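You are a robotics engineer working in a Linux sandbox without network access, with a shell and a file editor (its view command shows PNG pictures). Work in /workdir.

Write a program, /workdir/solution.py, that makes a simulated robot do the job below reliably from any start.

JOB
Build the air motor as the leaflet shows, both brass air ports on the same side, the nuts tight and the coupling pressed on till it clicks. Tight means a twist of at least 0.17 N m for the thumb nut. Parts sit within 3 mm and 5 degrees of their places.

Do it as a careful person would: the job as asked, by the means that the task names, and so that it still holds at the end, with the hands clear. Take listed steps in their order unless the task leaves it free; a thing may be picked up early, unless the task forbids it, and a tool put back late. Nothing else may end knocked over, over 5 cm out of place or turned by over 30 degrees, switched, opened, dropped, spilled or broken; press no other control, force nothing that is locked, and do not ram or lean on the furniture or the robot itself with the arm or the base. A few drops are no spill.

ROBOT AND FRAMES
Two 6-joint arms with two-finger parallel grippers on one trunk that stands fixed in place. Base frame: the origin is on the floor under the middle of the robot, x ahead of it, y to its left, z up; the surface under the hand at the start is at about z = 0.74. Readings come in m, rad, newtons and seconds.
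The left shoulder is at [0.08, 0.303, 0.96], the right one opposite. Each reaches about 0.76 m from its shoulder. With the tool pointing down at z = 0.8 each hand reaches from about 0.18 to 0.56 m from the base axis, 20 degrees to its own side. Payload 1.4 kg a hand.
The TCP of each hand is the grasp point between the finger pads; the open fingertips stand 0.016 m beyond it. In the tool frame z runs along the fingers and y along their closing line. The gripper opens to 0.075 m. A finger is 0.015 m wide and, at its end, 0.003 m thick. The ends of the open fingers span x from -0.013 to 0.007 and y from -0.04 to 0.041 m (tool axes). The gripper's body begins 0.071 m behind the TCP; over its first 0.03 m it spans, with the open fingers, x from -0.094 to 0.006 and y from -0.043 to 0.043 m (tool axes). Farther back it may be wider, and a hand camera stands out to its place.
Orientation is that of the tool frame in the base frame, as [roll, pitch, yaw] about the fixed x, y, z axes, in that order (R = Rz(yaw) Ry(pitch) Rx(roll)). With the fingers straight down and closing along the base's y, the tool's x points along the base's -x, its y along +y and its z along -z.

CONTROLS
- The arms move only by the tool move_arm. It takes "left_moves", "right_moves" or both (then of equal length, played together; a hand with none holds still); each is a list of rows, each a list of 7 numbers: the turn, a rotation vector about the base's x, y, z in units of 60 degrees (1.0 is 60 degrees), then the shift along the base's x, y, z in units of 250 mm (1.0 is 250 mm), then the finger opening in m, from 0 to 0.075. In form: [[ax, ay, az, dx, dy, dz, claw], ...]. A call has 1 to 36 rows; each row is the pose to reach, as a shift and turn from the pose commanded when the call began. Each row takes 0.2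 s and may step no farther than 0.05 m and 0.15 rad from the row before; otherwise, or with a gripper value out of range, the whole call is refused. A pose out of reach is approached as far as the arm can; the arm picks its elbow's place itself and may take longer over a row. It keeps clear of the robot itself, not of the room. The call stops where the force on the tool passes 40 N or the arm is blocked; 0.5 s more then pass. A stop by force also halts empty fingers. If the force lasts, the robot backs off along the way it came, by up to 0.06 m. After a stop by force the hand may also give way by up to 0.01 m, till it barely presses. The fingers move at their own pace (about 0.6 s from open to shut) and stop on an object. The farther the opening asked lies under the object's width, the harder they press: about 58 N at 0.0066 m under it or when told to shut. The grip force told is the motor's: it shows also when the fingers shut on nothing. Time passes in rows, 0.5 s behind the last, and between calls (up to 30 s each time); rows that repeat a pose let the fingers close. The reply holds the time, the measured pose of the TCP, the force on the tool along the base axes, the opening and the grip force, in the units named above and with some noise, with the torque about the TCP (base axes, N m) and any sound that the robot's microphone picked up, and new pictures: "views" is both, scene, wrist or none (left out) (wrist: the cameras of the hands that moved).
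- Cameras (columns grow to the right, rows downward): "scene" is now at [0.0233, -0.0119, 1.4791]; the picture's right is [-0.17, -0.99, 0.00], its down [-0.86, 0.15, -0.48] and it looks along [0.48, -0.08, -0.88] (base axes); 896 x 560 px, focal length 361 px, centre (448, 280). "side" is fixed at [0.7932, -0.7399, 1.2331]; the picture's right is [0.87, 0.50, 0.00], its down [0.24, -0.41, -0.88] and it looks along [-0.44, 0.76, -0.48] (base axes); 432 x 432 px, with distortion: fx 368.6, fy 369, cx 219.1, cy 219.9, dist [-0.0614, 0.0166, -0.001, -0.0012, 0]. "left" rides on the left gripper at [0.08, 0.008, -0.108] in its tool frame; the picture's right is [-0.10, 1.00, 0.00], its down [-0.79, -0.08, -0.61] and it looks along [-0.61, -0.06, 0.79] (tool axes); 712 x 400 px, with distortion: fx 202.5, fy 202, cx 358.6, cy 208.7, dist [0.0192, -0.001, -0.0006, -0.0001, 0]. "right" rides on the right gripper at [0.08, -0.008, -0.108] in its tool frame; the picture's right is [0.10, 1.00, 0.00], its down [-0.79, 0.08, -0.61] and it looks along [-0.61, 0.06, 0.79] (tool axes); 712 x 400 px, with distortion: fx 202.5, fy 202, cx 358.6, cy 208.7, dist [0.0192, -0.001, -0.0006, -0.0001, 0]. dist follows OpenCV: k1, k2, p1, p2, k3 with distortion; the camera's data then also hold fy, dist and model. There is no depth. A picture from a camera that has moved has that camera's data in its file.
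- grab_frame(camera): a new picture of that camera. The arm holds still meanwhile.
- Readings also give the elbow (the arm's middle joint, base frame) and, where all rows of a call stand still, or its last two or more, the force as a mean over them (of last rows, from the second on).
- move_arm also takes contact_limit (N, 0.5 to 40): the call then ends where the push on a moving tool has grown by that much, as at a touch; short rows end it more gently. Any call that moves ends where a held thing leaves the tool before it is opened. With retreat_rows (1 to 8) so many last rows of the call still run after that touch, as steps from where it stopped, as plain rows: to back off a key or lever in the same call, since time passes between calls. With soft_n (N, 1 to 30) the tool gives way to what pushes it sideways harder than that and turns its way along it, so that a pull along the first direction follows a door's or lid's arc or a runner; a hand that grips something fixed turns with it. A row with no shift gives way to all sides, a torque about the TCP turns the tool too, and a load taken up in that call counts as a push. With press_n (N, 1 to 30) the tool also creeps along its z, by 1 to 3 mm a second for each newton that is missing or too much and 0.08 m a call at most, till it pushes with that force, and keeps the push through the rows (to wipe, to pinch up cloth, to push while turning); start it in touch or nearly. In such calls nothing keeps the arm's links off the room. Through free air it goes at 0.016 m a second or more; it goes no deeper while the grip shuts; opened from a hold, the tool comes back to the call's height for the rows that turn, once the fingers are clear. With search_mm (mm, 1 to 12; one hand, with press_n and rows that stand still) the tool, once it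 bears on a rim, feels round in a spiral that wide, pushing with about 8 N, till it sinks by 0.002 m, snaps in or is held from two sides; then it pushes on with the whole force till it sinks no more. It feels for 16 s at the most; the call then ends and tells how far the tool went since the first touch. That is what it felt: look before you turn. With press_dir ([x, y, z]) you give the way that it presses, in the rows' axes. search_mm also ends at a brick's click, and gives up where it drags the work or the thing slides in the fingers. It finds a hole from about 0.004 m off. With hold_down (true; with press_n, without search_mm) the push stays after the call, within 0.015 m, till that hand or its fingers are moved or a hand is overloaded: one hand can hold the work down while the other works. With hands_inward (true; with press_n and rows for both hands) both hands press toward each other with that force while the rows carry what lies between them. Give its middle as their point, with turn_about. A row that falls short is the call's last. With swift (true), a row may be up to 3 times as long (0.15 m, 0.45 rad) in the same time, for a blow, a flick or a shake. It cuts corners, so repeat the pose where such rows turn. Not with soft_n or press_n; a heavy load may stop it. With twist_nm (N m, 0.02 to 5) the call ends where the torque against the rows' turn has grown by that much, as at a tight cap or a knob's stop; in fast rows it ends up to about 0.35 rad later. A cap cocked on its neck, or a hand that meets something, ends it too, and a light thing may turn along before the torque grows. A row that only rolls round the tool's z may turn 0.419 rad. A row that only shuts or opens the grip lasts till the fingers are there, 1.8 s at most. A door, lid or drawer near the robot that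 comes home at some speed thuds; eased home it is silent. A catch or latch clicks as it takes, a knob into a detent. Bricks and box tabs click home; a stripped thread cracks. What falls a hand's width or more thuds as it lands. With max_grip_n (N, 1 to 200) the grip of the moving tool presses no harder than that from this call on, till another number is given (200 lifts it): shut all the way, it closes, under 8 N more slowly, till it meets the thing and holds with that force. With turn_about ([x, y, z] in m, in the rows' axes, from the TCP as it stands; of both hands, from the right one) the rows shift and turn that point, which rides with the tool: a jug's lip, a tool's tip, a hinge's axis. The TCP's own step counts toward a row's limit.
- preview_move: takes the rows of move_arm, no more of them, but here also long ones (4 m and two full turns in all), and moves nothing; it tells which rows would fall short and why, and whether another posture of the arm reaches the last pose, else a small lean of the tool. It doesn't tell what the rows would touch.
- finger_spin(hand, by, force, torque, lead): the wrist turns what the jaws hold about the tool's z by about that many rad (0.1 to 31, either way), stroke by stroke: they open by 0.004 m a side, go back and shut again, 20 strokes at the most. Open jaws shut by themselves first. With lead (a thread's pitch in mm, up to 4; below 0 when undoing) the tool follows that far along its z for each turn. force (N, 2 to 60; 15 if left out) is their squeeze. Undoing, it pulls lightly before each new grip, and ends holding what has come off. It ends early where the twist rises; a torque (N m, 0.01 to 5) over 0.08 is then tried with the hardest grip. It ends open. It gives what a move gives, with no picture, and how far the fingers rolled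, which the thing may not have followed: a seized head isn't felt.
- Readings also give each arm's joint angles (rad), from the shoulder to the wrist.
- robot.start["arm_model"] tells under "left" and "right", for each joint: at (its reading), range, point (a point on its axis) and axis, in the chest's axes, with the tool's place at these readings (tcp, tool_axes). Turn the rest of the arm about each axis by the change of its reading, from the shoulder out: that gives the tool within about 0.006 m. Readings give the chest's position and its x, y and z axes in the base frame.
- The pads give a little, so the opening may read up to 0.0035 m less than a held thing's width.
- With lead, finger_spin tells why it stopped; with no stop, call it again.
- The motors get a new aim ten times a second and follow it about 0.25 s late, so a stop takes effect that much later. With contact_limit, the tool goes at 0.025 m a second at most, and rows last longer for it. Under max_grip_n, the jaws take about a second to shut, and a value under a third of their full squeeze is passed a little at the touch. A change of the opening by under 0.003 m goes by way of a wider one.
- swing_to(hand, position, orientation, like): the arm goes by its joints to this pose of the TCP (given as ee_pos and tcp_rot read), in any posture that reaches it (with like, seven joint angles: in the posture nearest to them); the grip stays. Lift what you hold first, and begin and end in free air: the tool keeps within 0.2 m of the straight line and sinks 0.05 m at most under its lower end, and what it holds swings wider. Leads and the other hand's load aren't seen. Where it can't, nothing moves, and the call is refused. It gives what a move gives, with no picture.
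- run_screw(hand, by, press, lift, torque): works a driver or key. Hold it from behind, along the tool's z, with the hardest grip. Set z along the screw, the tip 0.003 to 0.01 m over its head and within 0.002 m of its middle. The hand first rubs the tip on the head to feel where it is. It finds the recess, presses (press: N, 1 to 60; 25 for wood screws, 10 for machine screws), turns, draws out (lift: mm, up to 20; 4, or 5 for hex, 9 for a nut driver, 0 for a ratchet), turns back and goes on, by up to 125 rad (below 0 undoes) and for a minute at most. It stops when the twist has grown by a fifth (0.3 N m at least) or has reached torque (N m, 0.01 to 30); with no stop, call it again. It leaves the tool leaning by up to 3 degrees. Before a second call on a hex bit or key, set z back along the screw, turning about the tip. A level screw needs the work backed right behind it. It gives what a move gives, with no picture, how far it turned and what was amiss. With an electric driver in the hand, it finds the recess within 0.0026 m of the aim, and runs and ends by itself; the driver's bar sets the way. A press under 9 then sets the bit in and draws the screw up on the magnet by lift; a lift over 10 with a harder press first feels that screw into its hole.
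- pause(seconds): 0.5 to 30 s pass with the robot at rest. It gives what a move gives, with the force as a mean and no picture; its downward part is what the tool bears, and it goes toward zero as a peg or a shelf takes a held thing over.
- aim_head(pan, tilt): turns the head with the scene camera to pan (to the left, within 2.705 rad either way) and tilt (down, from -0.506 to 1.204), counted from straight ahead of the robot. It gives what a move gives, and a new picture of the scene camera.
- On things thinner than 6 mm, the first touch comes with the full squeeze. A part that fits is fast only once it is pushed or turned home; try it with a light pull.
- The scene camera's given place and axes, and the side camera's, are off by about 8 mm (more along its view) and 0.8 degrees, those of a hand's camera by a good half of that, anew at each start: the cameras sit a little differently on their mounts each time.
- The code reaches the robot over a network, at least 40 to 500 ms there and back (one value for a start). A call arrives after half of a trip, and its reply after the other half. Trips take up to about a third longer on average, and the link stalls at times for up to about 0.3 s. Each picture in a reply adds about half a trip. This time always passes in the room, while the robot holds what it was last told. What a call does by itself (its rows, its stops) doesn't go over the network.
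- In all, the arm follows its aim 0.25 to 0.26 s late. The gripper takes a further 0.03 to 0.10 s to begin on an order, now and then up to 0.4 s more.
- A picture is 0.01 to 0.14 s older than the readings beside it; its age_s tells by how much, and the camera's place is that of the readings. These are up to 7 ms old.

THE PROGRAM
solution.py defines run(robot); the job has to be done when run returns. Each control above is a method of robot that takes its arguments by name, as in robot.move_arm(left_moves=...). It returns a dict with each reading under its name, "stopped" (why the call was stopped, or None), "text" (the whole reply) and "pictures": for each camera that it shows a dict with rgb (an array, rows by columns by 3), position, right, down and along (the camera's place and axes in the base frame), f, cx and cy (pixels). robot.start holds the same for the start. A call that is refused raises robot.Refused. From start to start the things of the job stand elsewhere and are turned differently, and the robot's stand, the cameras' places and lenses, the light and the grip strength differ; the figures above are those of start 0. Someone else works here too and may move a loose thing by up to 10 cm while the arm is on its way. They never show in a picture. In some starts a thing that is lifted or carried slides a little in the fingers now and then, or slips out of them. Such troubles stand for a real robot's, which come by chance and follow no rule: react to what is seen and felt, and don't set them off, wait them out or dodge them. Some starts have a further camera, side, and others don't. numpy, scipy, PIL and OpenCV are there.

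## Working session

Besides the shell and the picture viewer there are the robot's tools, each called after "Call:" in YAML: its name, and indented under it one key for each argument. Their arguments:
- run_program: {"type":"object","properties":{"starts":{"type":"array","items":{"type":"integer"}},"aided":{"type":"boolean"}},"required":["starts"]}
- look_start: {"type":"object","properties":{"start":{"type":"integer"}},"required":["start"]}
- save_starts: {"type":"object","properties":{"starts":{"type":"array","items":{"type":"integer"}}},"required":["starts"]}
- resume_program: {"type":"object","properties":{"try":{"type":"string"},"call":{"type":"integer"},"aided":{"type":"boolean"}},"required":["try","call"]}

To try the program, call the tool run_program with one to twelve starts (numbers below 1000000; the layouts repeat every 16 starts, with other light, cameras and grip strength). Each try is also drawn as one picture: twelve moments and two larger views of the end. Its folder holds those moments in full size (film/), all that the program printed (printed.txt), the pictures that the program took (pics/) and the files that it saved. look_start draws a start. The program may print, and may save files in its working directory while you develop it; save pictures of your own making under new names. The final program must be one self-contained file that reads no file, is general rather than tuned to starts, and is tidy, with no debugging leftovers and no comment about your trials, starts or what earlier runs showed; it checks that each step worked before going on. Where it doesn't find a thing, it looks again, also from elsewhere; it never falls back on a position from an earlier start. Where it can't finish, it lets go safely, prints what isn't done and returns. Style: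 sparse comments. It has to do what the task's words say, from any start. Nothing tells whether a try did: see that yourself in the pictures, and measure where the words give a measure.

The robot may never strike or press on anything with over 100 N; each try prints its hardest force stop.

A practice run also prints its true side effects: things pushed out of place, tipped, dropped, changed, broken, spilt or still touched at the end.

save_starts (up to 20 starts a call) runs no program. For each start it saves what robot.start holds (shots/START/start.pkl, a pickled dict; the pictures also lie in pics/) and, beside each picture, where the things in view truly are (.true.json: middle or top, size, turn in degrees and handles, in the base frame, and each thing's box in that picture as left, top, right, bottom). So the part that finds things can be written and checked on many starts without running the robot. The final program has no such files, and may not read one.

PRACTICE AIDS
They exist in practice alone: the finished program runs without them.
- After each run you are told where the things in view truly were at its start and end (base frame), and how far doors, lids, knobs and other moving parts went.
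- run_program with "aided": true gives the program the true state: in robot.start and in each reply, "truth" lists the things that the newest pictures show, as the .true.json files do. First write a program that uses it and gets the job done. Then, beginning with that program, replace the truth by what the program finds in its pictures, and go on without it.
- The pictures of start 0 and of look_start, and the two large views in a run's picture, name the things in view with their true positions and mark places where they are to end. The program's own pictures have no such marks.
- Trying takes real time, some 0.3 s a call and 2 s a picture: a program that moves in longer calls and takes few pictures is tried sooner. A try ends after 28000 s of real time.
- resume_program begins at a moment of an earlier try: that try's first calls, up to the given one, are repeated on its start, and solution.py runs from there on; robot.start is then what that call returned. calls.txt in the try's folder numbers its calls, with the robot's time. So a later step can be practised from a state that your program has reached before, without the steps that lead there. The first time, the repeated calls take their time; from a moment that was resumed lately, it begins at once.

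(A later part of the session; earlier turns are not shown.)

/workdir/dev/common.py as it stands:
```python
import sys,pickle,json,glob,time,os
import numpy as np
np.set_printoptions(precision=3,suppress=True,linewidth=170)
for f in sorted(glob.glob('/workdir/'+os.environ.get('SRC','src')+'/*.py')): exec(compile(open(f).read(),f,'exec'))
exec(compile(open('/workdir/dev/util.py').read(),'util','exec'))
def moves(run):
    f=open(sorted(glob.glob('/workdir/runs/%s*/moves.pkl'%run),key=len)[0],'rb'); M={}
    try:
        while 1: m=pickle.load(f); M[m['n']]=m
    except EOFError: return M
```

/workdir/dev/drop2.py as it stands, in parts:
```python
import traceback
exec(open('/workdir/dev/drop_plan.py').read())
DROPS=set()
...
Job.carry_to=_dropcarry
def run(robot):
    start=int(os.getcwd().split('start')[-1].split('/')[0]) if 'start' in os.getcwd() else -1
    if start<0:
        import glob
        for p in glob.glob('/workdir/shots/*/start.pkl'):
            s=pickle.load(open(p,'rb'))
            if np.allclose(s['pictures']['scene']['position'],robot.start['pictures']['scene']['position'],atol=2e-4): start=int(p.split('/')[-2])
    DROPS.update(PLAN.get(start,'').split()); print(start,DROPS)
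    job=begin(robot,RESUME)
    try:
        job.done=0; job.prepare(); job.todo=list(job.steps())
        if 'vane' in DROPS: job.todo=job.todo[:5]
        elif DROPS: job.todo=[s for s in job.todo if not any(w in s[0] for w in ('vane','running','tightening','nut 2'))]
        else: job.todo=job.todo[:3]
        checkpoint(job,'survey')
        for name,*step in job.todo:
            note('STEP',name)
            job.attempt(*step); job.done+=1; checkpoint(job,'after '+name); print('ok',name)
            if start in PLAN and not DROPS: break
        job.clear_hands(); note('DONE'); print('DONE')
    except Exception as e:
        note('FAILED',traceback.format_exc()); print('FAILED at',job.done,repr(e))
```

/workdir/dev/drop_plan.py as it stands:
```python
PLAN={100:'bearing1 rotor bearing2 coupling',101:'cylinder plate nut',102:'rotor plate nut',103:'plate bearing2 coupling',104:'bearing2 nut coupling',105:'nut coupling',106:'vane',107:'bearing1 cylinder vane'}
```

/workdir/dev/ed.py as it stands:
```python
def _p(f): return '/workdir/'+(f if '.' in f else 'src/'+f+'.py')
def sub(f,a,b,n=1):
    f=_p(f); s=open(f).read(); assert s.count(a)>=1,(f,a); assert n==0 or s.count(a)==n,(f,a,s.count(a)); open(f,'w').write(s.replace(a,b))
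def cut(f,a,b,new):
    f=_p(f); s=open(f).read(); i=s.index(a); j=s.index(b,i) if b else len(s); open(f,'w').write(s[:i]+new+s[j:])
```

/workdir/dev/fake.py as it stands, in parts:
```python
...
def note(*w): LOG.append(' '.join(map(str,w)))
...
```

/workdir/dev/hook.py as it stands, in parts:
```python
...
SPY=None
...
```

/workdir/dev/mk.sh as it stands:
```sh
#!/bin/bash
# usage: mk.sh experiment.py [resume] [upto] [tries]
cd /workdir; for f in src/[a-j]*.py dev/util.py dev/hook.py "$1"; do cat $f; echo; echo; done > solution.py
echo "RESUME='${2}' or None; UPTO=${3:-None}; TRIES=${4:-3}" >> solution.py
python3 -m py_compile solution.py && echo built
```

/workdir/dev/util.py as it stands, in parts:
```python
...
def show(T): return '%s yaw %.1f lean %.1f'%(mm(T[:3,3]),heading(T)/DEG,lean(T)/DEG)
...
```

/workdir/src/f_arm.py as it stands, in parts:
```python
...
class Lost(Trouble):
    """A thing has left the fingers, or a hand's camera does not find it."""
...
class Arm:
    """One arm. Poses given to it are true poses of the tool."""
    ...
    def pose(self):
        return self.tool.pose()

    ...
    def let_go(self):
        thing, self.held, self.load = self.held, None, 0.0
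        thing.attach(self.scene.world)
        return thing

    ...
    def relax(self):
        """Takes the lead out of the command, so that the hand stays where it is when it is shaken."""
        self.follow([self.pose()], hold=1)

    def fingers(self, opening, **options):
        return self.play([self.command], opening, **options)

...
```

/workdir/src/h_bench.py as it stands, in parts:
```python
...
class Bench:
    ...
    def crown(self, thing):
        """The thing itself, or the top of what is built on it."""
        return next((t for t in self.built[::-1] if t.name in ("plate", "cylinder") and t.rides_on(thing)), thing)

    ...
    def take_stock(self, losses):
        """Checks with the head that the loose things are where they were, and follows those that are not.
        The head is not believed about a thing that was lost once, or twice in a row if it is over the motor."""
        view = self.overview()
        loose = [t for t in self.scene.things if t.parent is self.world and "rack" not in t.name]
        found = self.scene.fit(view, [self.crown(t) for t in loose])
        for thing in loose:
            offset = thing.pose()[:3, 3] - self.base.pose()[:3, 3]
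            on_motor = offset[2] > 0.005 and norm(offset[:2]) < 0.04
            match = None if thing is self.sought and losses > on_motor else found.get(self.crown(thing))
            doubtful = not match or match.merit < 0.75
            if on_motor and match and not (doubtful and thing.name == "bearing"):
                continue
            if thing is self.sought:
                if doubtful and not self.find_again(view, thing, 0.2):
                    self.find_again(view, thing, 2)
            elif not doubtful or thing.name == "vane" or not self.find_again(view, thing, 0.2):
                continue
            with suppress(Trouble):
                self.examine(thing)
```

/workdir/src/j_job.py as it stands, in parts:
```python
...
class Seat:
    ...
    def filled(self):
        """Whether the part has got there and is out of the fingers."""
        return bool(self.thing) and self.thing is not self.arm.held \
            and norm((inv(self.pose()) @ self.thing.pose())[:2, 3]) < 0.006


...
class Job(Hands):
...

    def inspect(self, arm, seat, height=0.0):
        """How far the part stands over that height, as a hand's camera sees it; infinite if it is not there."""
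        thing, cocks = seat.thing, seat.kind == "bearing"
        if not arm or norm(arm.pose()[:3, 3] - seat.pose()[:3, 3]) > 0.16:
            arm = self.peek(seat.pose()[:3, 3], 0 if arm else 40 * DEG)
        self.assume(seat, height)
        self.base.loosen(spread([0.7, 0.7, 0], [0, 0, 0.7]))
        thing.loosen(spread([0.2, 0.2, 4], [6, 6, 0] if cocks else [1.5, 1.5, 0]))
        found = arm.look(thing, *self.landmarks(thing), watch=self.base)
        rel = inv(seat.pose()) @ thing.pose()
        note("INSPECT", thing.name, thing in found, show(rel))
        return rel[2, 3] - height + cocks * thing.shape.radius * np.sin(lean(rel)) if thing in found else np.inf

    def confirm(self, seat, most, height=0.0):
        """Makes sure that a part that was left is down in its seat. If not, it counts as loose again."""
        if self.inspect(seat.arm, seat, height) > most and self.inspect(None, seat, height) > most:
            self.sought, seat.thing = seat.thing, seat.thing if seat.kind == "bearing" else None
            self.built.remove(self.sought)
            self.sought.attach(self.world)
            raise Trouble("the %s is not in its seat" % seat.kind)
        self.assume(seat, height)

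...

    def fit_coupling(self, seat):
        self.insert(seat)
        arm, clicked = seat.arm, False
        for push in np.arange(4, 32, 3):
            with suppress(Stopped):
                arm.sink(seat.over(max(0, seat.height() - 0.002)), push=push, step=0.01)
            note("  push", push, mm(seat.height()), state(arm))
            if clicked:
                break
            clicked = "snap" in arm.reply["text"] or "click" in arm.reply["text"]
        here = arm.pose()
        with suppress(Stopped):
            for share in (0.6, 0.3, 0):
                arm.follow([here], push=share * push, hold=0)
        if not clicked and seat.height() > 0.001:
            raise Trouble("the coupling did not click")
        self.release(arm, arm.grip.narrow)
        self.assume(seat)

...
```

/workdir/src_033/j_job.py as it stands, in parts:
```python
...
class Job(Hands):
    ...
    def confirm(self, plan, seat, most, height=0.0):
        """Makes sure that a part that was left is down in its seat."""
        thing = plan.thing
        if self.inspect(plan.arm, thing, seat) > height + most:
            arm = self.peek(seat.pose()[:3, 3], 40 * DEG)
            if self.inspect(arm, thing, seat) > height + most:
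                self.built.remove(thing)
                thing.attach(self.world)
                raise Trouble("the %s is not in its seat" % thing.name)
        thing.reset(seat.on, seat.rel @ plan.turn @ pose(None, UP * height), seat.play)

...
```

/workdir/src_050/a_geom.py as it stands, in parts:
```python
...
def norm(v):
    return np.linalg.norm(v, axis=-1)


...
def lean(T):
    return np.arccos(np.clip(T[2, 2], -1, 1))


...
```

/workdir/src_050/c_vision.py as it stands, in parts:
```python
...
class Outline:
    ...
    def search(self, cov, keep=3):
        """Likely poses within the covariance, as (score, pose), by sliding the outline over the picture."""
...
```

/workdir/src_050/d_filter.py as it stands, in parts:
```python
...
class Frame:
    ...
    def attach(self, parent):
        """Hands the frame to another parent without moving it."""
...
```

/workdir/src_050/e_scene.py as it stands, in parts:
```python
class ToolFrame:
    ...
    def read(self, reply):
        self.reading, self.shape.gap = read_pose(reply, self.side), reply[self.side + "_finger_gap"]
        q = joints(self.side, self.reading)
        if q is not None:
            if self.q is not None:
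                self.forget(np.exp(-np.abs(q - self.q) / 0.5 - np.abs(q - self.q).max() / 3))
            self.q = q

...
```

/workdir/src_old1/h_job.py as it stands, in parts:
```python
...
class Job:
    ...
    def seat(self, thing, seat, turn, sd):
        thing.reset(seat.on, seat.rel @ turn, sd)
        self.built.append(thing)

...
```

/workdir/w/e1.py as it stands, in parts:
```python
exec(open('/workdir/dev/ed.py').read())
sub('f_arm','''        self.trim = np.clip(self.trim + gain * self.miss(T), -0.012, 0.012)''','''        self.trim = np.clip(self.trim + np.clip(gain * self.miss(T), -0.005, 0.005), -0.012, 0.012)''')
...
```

View /tmp/a.png

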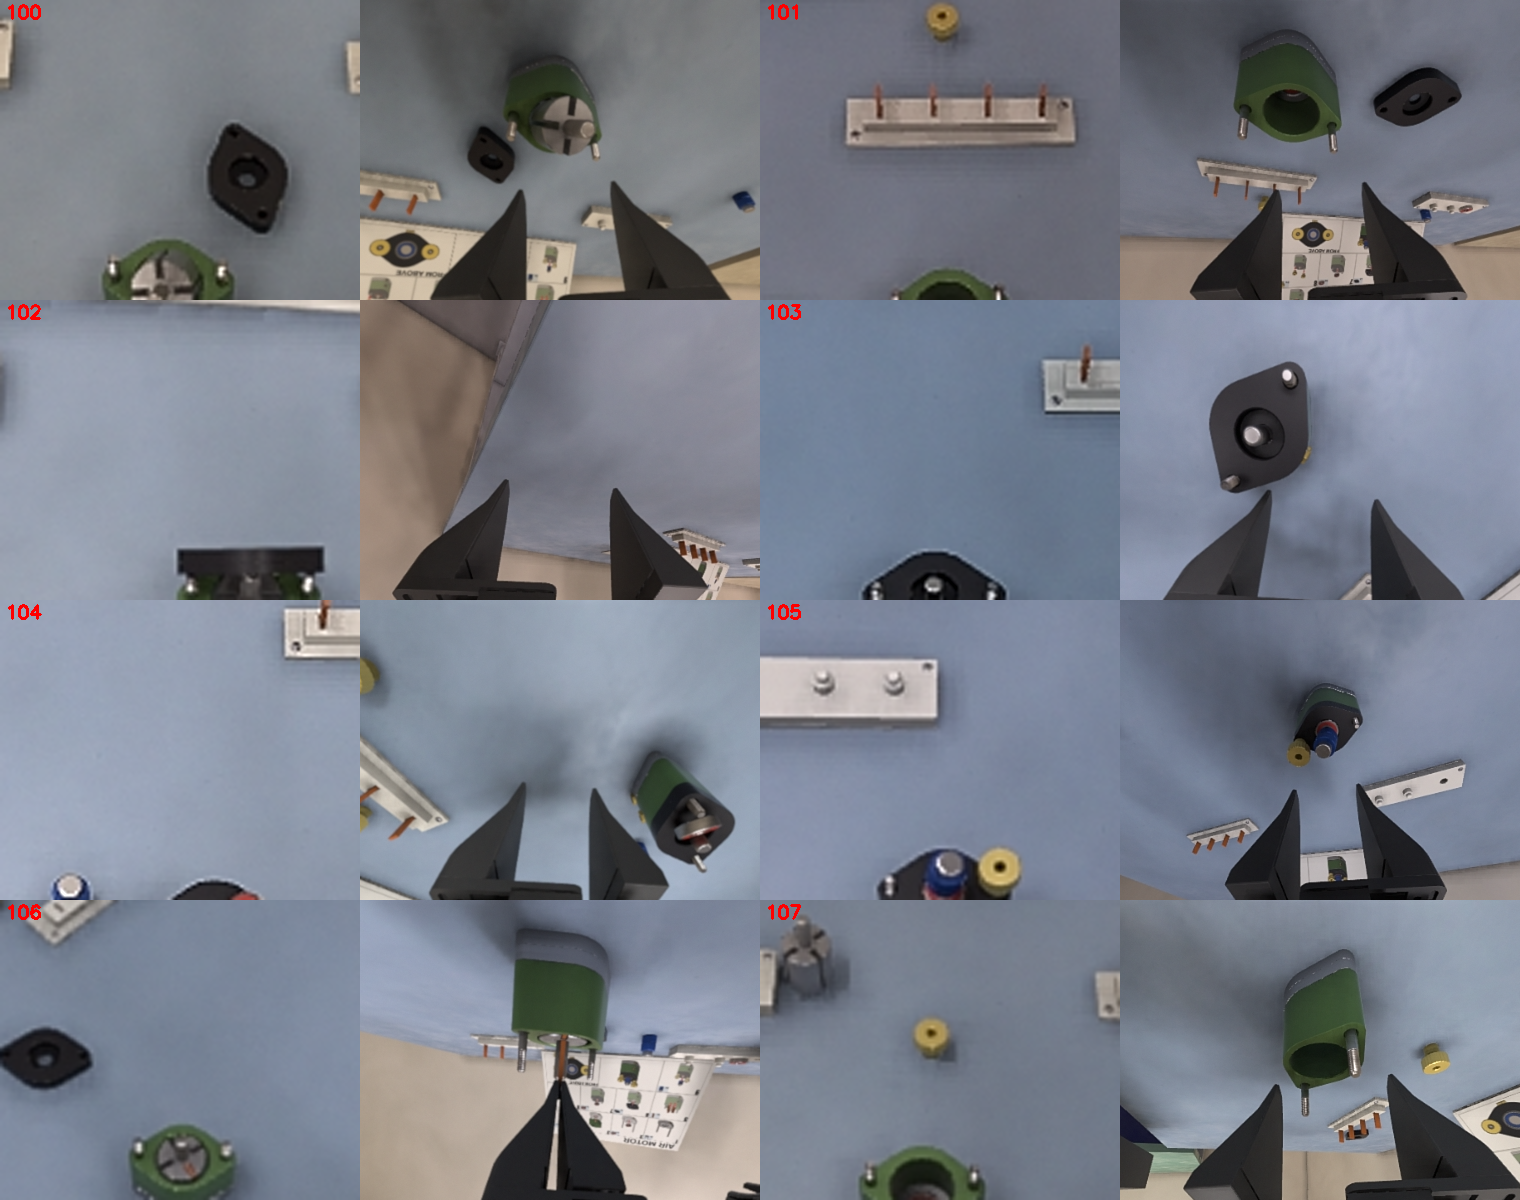

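```bash
cd /workdir; python3 - <<'E'
import glob,re,collections,numpy as np
D=collections.defaultdict(list)
for f in glob.glob('runs/04[1-9]*/dev.log')+glob.glob('runs/054*/dev.log'):
    for l in open(f):
        m=re.search(r'INSPECT (\w+) True \[(.*?)\] yaw \S+ lean (\S+)',l)
        if m:
            z=float(m[2].split(',')[2]); k=m[1]+('6' if m[1]=='nut' and z>3 else ''); D[k].append(z)
for k,v in D.items(): print(k,len(v),np.round(np.sort(v)[:4],1),np.round(np.sort(v)[-4:],1))
E
grep -B3 "INSPECT bearing True" runs/054_start100/dev.log | cut -c1-250; grep -h -B1 "INSPECT bearing True" runs/049*/dev.log | grep -o "bear\* [0-9./-]*" | tr '\n' ' '; sed -n '/DROP coupling/,$p' runs/054_start105/dev.log | head -14 | cut -c1-260
```

```text
bearing 36 [-5.4 -0.6 -0.5 -0.5] [1.1 1.3 1.3 1.6]
cylinder 20 [-0.5 -0.2 -0.1 -0.1] [0.4 0.4 0.5 1. ]
rotor 18 [-0.6 -0.4 -0.3 -0.2] [0.3 0.4 0.6 0.9]
vane 52 [-0.6 -0.3 -0.2 -0.2] [3.6 4.1 4.4 4.6]
plate 15 [-0.5 -0.2 -0.1  0. ] [0.4 0.7 0.7 0.8]
nut6 25 [5.7 5.8 5.9 5.9] [6.6 6.6 6.6 6.9]
nut 24 [-0.6 -0.5 -0.5 -0.5] [0.5 0.5 0.6 0.7]
 113  197.9   look l 0.3s plat 0.77/0.84/0 base* 0.65/0.55/1 vane 0.88/0.62/0 MISS bearing | dbea [-0.0, 0.0, -0.0, 0.0, 0.0, 0.0] Ebe[5.2, -1.1, -7.0] z1-38 t84 Eba[5.7, -1.1, 0.0] z0-82 y0
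 113  197.9 INSPECT bearing False [0.0, 0.0, 0.0] yaw -0.0 lean 0.0
 115  204.1   look l 0.4s cyli 0.90/0.88/2 plat 0.76/0.83/1 bear* 0.49/0.41/2 base* 0.73/0.64/2 nut 0.81/0.89/0  | dbea [-1.6, -0.7, -4.9, 0.9, 2.2, 0.1] Ebe[5.2, -1.7, -12.4] z1-38 t84 Eba[5.7, -1.9, 0.0] z0-82 y0
 115  204.1 INSPECT bearing True [0.0, 0.1, -5.4] yaw 0.0 lean 2.3
bear* 0.62/0.31/0 bear* 0.60/0.64/1 bear* 0.76/0.34/0 bear* 0.78/0.63/0 bear* 0.69/0.30/0 bear* 0.66/0.64/0 bear* 0.73/0.32/0 bear* 0.71/0.64/0 bear* 0.70/0.31/0 bear* 0.62/0.66/1 bear* 0.64/0.47/0 bear* 0.60/0.66/1 bear* 0.67/0.33/0 bear* 0.68/0.62/0 bear* 0.79/0.25/0 bear* 0.91/0.51/0 bear* 0.72/0.30/1 bear* 0.72/0.64/0 bear* 0.66/0.30/0 bear* 0.67/0.65/0 bear* 0.64/0.33/0 bear* 0.63/0.67/0 bear* 0.77/0.41/1 bear* 0.68/0.63/1  316  504.6 DROP coupling [341.7, -0.9, 853.4] yaw 59.8 lean 0.6
 318  507.3 TROUBLE Lost('dropped') 
 318  507.3 CHECKPOINT 318 trouble
 320  513.1   look h 0.5s plat* 0.88/0.56/0 nut* 0.85/0.70/0 nut 0.95/0.82/0 cyli 0.84/0.08/0 vane 0.83/0.21/0 vane* 0.89/0.43/0 vane* 0.89/0.44/0 vane* 0.88/0.40/0 vane* 0.87/0.31/0 MISS coupling | dnut [-0.0, 0.0, 0.0, -0.0, 0.0, -0.0] Enu[-4.4, -7.7, -0.0] 
 324  521.1   look r 0.3s plat 0.75/0.45/2 nut 0.85/0.89/0 MISS coupling | dcou [-0.6, -1.2, -0.5, -0.0, 0.1, -0.2] Eco[-1.2, -5.7, 31.4] z80-116 t10
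 326  524.9   look r 0.3s plat 0.74/0.44/2 nut 0.81/0.90/0 bear 0.80/0.72/4 MISS coupling | dcou [0.0, 1.3, 0.8, -0.0, -0.0, 0.3] Eco[-1.2, -5.7, 31.4] z80-116 t10
 326  524.9 PICK coupling left 0.79 [341.3, -0.1, 879.5] yaw 134.9 lean 169.9 [342.3, 1.3, 846.1] yaw 89.8 lean 169.9
 329  535.1   look l 0.2s plat 0.85/0.59/0 nut 0.93/0.69/0 nut 0.84/0.82/0 MISS coupling | dcou [0.1, -0.4, -0.1, -0.0, 0.1, 0.1] Eco[-1.2, -5.7, 31.4] z80-116 t10
 331  536.8   look l 0.3s plat 0.85/0.59/0 nut 0.93/0.68/0 nut 0.85/0.82/0 MISS coupling | dcou [-0.0, -0.1, -0.1, 0.0, 0.0, 0.0] Eco[-1.2, -5.7, 31.4] z80-116 t10
 331  536.8 TROUBLE Lost('the coupling is not to be seen') 
 331  536.8 CHECKPOINT 331 trouble
 333  542.7   look h 0.5s plat* 0.88/0.55/0 nut* 0.82/0.70/0 nut 0.95/0.83/0 cyli 0.85/0.08/0 vane 0.83/0.21/0 vane* 0.89/0.42/0 vane* 0.88/0.45/0 vane* 0.88/0.39/0 vane* 0.87/0.33/0 MISS coupling | dnut [0.0, -0.0, -0.1, -0.0, -0.0, -0.0] Enu[-4.5, -7.7, -0.0
 337  550.7   look r 0.2s plat 0.73/0.43/2 nut 0.86/0.88/0 MISS coupling | dcou [-0.4, -1.4, -0.3, -0.0, 0.1, -0.2] Eco[-1.2, -5.6, 31.4] z80-116 t10
 339  554.3   look r 0.3s plat 0.73/0.44/1 nut 0.84/0.89/0 bear 0.78/0.72/1 MISS coupling | dcou [-0.2, 0.5, 0.3, -0.0, 0.0, 0.1] Eco[-1.2, -5.6, 31.4] z80-116 t10
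```

```bash
cd /workdir; python3 - <<'E'
exec(open('dev/ed.py').read())
sub('h_bench','''        """Checks with the head that the loose things are where they were, and follows those that are not.
        The head is not believed about a thing that was lost once, or twice in a row if it is over the motor."""
''','''        """Checks with the head that the loose things are where they were, and follows those that are not.
        The thing that is sought has just been lost so many times in a row."""
''')
sub('h_bench','''            offset = thing.pose()[:3, 3] - self.base.pose()[:3, 3]
            on_motor = offset[2] > 0.005 and norm(offset[:2]) < 0.04
            match = None if thing is self.sought and losses > on_motor else found.get(self.crown(thing))
            doubtful = not match or match.merit < 0.75
            if on_motor and match and not (doubtful and thing.name == "bearing"):
                continue
''','''            offset, lost = thing.pose()[:3, 3] - self.base.pose()[:3, 3], losses * (thing is self.sought)
            on_motor = offset[2] > 0.005 and norm(offset[:2]) < 0.04
            match = None if lost else found.get(self.crown(thing))
            doubtful = not match or match.merit < 0.75
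            # What is lost over the motor is first looked for in its seat.
            if on_motor and (lost == 1 or match and not (doubtful and thing.name == "bearing")):
                continue
''')
sub('j_job','''thing, cocks = seat.thing, seat.kind == "bearing"''','''thing, cocks = seat.thing, seat.kind in ("bearing", "coupling")''')
sub('j_job','''        return rel[2, 3] - height + cocks * thing.shape.radius * np.sin(lean(rel)) if thing in found else np.inf
''','''        if thing not in found or rel[2, 3] < height - 0.003:
            return np.inf
        return rel[2, 3] - height + cocks * thing.shape.radius * np.sin(lean(rel))
''')
sub('j_job','''        if self.inspect(seat.arm, seat, height) > most and self.inspect(None, seat, height) > most:
            self.sought, seat.thing = seat.thing, seat.thing if seat.kind == "bearing" else None
            self.built.remove(self.sought)
            self.sought.attach(self.world)
            raise''','''        if self.inspect(seat.arm, seat, height) > most and self.inspect(None, seat, height) > most:
            self.unseat(seat)
            raise''')
sub('j_job','''    def inspect(self, arm''','''    def unseat(self, seat):
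        """The part counts as loose again. A bearing may yet be pressed home."""
        self.sought, seat.thing = seat.thing, seat.thing if seat.kind == "bearing" else None
        self.built.remove(self.sought)
        self.sought.attach(self.world)

    def inspect(self, arm''')
sub('j_job',' is down in its seat. If not, it counts as loose again."""',' is down in its seat."""')
sub('j_job','''    def fit_coupling(self, seat):
''','''    def fit_coupling(self, seat):
        if seat.filled():
            self.inspect(None, seat, seat.stages[-1])
            self.unseat(seat)
''')
sub('dev/drop2.py','def run(robot):','''_travel=Arm.travel
def _droptravel(arm,*a,**k):
    _travel(arm,*a,**k)
    if arm.held and arm.held.name=='base' and 'base' in DROPS and norm(arm.held.pose()[:2,3]-SPY.job.site[:2,3])<0.03:
        DROPS.remove('base'); note('DROP base',show(arm.held.pose())); arm.let_go(); arm.fingers(arm.grip.narrow); arm.relax(); raise Lost('dropped')
Arm.travel=_droptravel
_line=Job.line_up
def _dropline(job,seat):
    _line(job,seat)
    key='low'+seat.kind+(('1' if len(job.built)<2 else '2') if seat.kind=='bearing' else '')
    if key in DROPS:
        DROPS.remove(key); arm=seat.arm; note('DROP',key,show(seat.thing.pose()))
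        arm.let_go(); arm.fingers(arm.grip.narrow); arm.relax()
        raise Lost('dropped')
Job.line_up=_dropline
def run(robot):''')
sub('dev/drop2.py',"if 'vane' in DROPS:","if 'vane' in DROPS or 'lowvane' in DROPS:")
open('dev/drop_plan.py','w').write("PLAN={223:'base lowbearing1 lowcylinder lowrotor lowvane',101:'base cylinder lowplate lowbearing2 lownut lowcoupling',103:'plate lowbearing2 coupling',105:'lowrotor lownut coupling',106:'base vane',107:'base cylinder lowrotor vane'}\n")
E
python3 dev/fake.py runs/049_start83/ck29.pkl | cut -c1-200; dev/mk.sh dev/drop2.py "" None 6
```

```text
049_start83 ok 17s cpu, 1078s, 569 calls [340.0, -20.0] baL0 beL20 cyR10 roL0 vaR30 vaR30 vaR30 vaR30 plR0 beL27 nuR0 nuR10 coL52 coL10 relays 1
built
```

Call:
run_program:
  starts: [223,101,103,105,106,107]
  aided: true

```text
start 223: the program ran to its end; ended at 507 s after 250 calls; force stops 0; side effects: none; picture: runs/055_start223/film.png
truly, at the start (base frame, m): motor base middle [0.503, 0.047, 0.781], turned -1.0 degrees; motor cylinder middle [0.39, 0.286, 0.76], turned 170.0 degrees; slotted rotor middle [0.43, 0.401, 0.779], turned -75.0 degrees; end plate middle [0.377, -0.01, 0.747], turned -18.0 degrees; ball bearing middle [0.528, 0.312, 0.765], turned -91.0 degrees; ball bearing middle [0.525, 0.245, 0.77], turned -90.0 degrees; fibre vane middle [0.52, -0.05, 0.765], turned 0.0 degrees; fibre vane middle [0.52, -0.09, 0.765], turned 0.0 degrees; fibre vane middle [0.52, -0.13, 0.765], turned 0.0 degrees; fibre vane middle [0.52, -0.17, 0.765], turned 0.0 degrees; thumb nut middle [0.382, -0.079, 0.753], turned -178.0 degrees; thumb nut middle [0.604, -0.136, 0.753], turned 94.0 degrees; drive coupling middle [0.463, 0.218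, 0.756], turned 100.0 degrees
truly, at the end (base frame, m): motor base middle [0.347, 0.001, 0.781], turned 88.0 degrees; motor cylinder middle [0.347, 0.002, 0.776], turned 88.0 degrees; slotted rotor middle [0.345, 0.001, 0.786], turned -92.0 degrees; end plate middle [0.344, -0.195, 0.747], turned -121.0 degrees; ball bearing middle [0.528, 0.312, 0.765], turned -91.0 degrees; ball bearing middle [0.345, 0.001, 0.752], turned 164.0 degrees; fibre vane middle [0.332, 0.002, 0.775], turned -4.0 degrees; fibre vane middle [0.52, -0.09, 0.765], turned 0.0 degrees; fibre vane middle [0.52, -0.13, 0.765], turned 0.0 degrees; fibre vane middle [0.52, -0.17, 0.765], turned 0.0 degrees; thumb nut middle [0.382, -0.079, 0.753], turned -178.0 degrees; thumb nut middle [0.604, -0.136, 0.753], turned 94.0 degrees; drive coupling middle [0.463, 0.218, 0.756], turned 100.0 degrees
223 {'lowbearing1', 'lowcylinder', 'lowvane', 'lowrotor', 'base'}
ok placing the base
ok the lower bearing
ok the cylinder
ok the rotor
ok vane 1
DONE

start 101: the program ran to its end; ended at 667 s after 352 calls; force stops 0; side effects: none; picture: runs/055_start101/film.png
truly, at the start (base frame, m): motor base middle [0.408, 0.246, 0.781], turned 79.0 degrees; motor cylinder middle [0.303, 0.403, 0.76], turned -7.0 degrees; slotted rotor middle [0.26, 0.231, 0.779], turned -134.0 degrees; end plate middle [0.334, 0.122, 0.747], turned 117.0 degrees; ball bearing middle [0.521, 0.436, 0.76], turned -100.0 degrees; ball bearing middle [0.525, 0.345, 0.77], turned -90.0 degrees; fibre vane middle [0.52, 0.05, 0.765], turned 0.0 degrees; fibre vane middle [0.52, 0.01, 0.765], turned 0.0 degrees; fibre vane middle [0.52, -0.03, 0.765], turned 0.0 degrees; fibre vane middle [0.52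, -0.07, 0.765], turned 0.0 degrees; thumb nut middle [0.575, 0.225, 0.753], turned -76.0 degrees; thumb nut middle [0.604, 0.003, 0.753], turned 15.0 degrees; drive coupling middle [0.587, 0.388, 0.756], turned -66.0 degrees
truly, at the end (base frame, m): motor base middle [0.346, -0.003, 0.781], turned 90.0 degrees; motor cylinder middle [0.346, -0.003, 0.776], turned 90.0 degrees; slotted rotor middle [0.345, -0.004, 0.786], turned 180.0 degrees; end plate middle [0.344, -0.003, 0.803], turned 90.0 degrees; ball bearing middle [0.338, 0.003, 0.82], turned -135.0 degrees; ball bearing middle [0.345, -0.003, 0.752], turned 168.0 degrees; fibre vane middle [0.52, 0.05, 0.765], turned 0.0 degrees; fibre vane middle [0.52, 0.01, 0.765], turned 0.0 degrees; fibre vane middle [0.52, -0.03, 0.765], turned 0.0 degrees; fibre vane middle [0.52, -0.07, 0.765], turned 0.0 degrees; thumb nut middle [0.575, 0.225, 0.753], turned -76.0 degrees; thumb nut middle [0.344, -0.035, 0.829], turned -47.0 degrees; drive coupling middle [0.587, 0.388, 0.756], turned -66.0 degrees; leaflet middle [0.761, 0.255, 0.873], turned -89.0 degrees
101 {'lowplate', 'lowcoupling', 'cylinder', 'lowbearing2', 'lownut', 'base'}
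ok placing the base
ok the lower bearing
ok the cylinder
ok the rotor
ok the end plate
ok the upper bearing
FAILED at 6 Trouble('no hand can take the nut')

start 103: the program ran to its end; ended at 431 s after 228 calls; force stops 0; side effects: none; picture: runs/055_start103/film.png
truly, at the start (base frame, m): motor base middle [0.504, -0.004, 0.781], turned -161.0 degrees; motor cylinder middle [0.542, 0.105, 0.76], turned -1.0 degrees; slotted rotor middle [0.362, 0.329, 0.779], turned 73.0 degrees; end plate middle [0.409, -0.201, 0.747], turned -102.0 degrees; ball bearing middle [0.524, 0.281, 0.76], turned -89.0 degrees; ball bearing middle [0.525, 0.195, 0.77], turned -90.0 degrees; fibre vane middle [0.52, -0.1, 0.765], turned 0.0 degrees; fibre vane middle [0.52, -0.14, 0.765], turned 0.0 degrees; fibre vane middle [0.52, -0.18, 0.765], turned 0.0 degrees; fibre vane middle [0.52, -0.22, 0.765], turned 0.0 degrees; thumb nut middle [0.477, -0.291, 0.753], turned 66.0 degrees; thumb nut middle [0.617, -0.362, 0.753], turned 103.0 degrees; drive coupling middle [0.686, 0.227, 0.756], turned -179.0 degrees
truly, at the end (base frame, m): motor base middle [0.339, 0.0, 0.781], turned 90.0 degrees; motor cylinder middle [0.339, 0.0, 0.776], turned 90.0 degrees; slotted rotor middle [0.338, 0.0, 0.786], turned 1.0 degrees; end plate middle [0.375, -0.02, 0.768], turned -97.0 degrees; ball bearing middle [0.524, 0.281, 0.76], turned -89.0 degrees; ball bearing middle [0.338, 0.0, 0.752], turned -104.0 degrees; fibre vane middle [0.52, -0.1, 0.765], turned 0.0 degrees; fibre vane middle [0.52, -0.14, 0.765], turned 0.0 degrees; fibre vane middle [0.52, -0.18, 0.765], turned 0.0 degrees; fibre vane middle [0.52, -0.22, 0.765], turned 0.0 degrees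; thumb nut middle [0.477, -0.291, 0.753], turned 66.0 degrees; thumb nut middle [0.617, -0.362, 0.753], turned 103.0 degrees; drive coupling middle [0.686, 0.227, 0.756], turned -179.0 degrees
103 {'coupling', 'plate', 'lowbearing2'}
ok placing the base
ok the lower bearing
ok the cylinder
ok the rotor
FAILED at 4 Lost('the plate is not to be seen')

start 105: the program ran to its end; ended at 667 s after 433 calls; force stops 0; side effects: none; picture: runs/055_start105/film.png
truly, at the start (base frame, m): motor base middle [0.583, -0.276, 0.781], turned 114.0 degrees; motor cylinder middle [0.368, -0.187, 0.76], turned -91.0 degrees; slotted rotor middle [0.589, 0.004, 0.779], turned -167.0 degrees; end plate middle [0.437, -0.417, 0.747], turned 158.0 degrees; ball bearing middle [0.53, 0.114, 0.76], turned -96.0 degrees; ball bearing middle [0.525, 0.045, 0.77], turned -90.0 degrees; fibre vane middle [0.52, -0.25, 0.765], turned 0.0 degrees; fibre vane middle [0.52, -0.29, 0.765], turned 0.0 degrees; fibre vane middle [0.52, -0.33, 0.765], turned 0.0 degrees; fibre vane middle [0.52, -0.37, 0.765], turned 0.0 degrees; thumb nut middle [0.257, -0.292, 0.753], turned -161.0 degrees; thumb nut middle [0.464, -0.099, 0.753], turned 123.0 degrees; drive coupling middle [0.423, 0.04, 0.756], turned 1.0 degrees
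truly, at the end (base frame, m): motor base middle [0.344, 0.006, 0.781], turned 90.0 degrees; motor cylinder middle [0.344, 0.006, 0.776], turned 90.0 degrees; slotted rotor middle [0.342, 0.005, 0.786], turned -92.0 degrees; end plate middle [0.342, 0.006, 0.803], turned -90.0 degrees; ball bearing middle [0.342, 0.006, 0.806], turned 146.0 degrees; ball bearing middle [0.342, 0.006, 0.752], turned -146.0 degrees; fibre vane middle [0.52, -0.25, 0.765], turned 0.0 degrees; fibre vane middle [0.52, -0.29, 0.765], turned 0.0 degrees; fibre vane middle [0.52, -0.33, 0.765], turned 0.0 degrees; fibre vane middle [0.52, -0.37, 0.765], turned 0.0 degrees; thumb nut middle [0.257, -0.292, 0.753], turned -161.0 degrees; thumb nut middle [0.342, -0.026, 0.829], turned 138.0 degrees; drive coupling middle [0.342, 0.005, 0.828], turned 75.0 degrees
105 {'coupling', 'lowrotor', 'lownut'}
ok placing the base
ok the lower bearing
ok the cylinder
ok the rotor
ok the end plate
ok the upper bearing
ok starting nut 1
ok the coupling
DONE

start 106: the program ran to its end; ended at 335 s after 196 calls; force stops 0; side effects: none; picture: runs/055_start106/film.png
truly, at the start (base frame, m): motor base middle [0.415, 0.008, 0.781], turned -118.0 degrees; motor cylinder middle [0.325, 0.196, 0.76], turned -126.0 degrees; slotted rotor middle [0.487, 0.294, 0.779], turned -174.0 degrees; end plate middle [0.461, 0.124, 0.747], turned -92.0 degrees; ball bearing middle [0.354, 0.389, 0.76], turned -40.0 degrees; ball bearing middle [0.41, 0.332, 0.77], turned -45.0 degrees; fibre vane middle [0.615, 0.12, 0.765], turned 45.0 degrees; fibre vane middle [0.643, 0.092, 0.765], turned 45.0 degrees; fibre vane middle [0.672, 0.063, 0.765], turned 45.0 degrees; fibre vane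 middle [0.7, 0.035, 0.765], turned 45.0 degrees; thumb nut middle [0.561, -0.199, 0.753], turned -33.0 degrees; thumb nut middle [0.634, 0.186, 0.753], turned -35.0 degrees; drive coupling middle [0.42, 0.217, 0.756], turned 22.0 degrees; leaflet middle [0.633, 0.397, 0.873], turned -44.0 degrees
truly, at the end (base frame, m): motor base middle [0.34, 0.002, 0.781], turned 93.0 degrees; motor cylinder middle [0.34, 0.003, 0.776], turned 93.0 degrees; slotted rotor middle [0.339, 0.003, 0.786], turned 149.0 degrees; end plate middle [0.461, 0.124, 0.747], turned -92.0 degrees; ball bearing middle [0.354, 0.389, 0.76], turned -40.0 degrees; ball bearing middle [0.339, 0.002, 0.752], turned -132.0 degrees; fibre vane middle [0.319, 0.003, 0.809], turned -32.0 degrees; fibre vane middle [0.643, 0.092, 0.765], turned 45.0 degrees; fibre vane middle [0.672, 0.063, 0.765], turned 45.0 degrees; fibre vane middle [0.7, 0.035, 0.765], turned 45.0 degrees; thumb nut middle [0.561, -0.199, 0.753], turned -33.0 degrees; thumb nut middle [0.634, 0.186, 0.753], turned -35.0 degrees; drive coupling middle [0.42, 0.217, 0.756], turned 22.0 degrees; leaflet middle [0.633, 0.397, 0.873], turned -44.0 degrees
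106 {'base', 'vane'}
ok placing the base
ok the lower bearing
ok the cylinder
ok the rotor
ok vane 1
DONE

start 107: the program ran to its end; ended at 342 s after 197 calls; force stops 0; side effects: none; picture: runs/055_start107/film.png
truly, at the start (base frame, m): motor base middle [0.386, -0.144, 0.781], turned -15.0 degrees; motor cylinder middle [0.433, 0.088, 0.76], turned -44.0 degrees; slotted rotor middle [0.532, 0.09, 0.779], turned 129.0 degrees; end plate middle [0.609, -0.336, 0.747], turned 78.0 degrees; ball bearing middle [0.523, 0.22, 0.76], turned -80.0 degrees; ball bearing middle [0.527, 0.169, 0.76], turned -87.0 degrees; fibre vane middle [0.52, -0.15, 0.765], turned 0.0 degrees; fibre vane middle [0.52, -0.19, 0.765], turned 0.0 degrees; fibre vane middle [0.52, -0.23, 0.765], turned 0.0 degrees; fibre vane middle [0.52, -0.27, 0.765], turned 0.0 degrees; thumb nut middle [0.364, -0.392, 0.753], turned -43.0 degrees; thumb nut middle [0.472, -0.001, 0.753], turned -87.0 degrees; drive coupling middle [0.341, 0.37, 0.756], turned 110.0 degrees
truly, at the end (base frame, m): motor base middle [0.343, 0.005, 0.781], turned 91.0 degrees; motor cylinder middle [0.343, 0.005, 0.776], turned 91.0 degrees; slotted rotor middle [0.341, 0.005, 0.786], turned 91.0 degrees; end plate middle [0.609, -0.336, 0.747], turned 78.0 degrees; ball bearing middle [0.523, 0.22, 0.76], turned -80.0 degrees; ball bearing middle [0.341, 0.005, 0.752], turned -101.0 degrees; fibre vane middle [0.223, 0.007, 0.741], turned 139.0 degrees; fibre vane middle [0.52, -0.19, 0.765], turned 0.0 degrees; fibre vane middle [0.52, -0.23, 0.765], turned 0.0 degrees; fibre vane middle [0.52, -0.27, 0.765], turned 0.0 degrees; thumb nut middle [0.364, -0.392, 0.753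], turned -43.0 degrees; thumb nut middle [0.472, -0.001, 0.753], turned -87.0 degrees; drive coupling middle [0.341, 0.37, 0.756], turned 110.0 degrees
107 {'base', 'vane', 'cylinder', 'lowrotor'}
ok placing the base
ok the lower bearing
ok the cylinder
ok the rotor
ok vane 1
DONE
```

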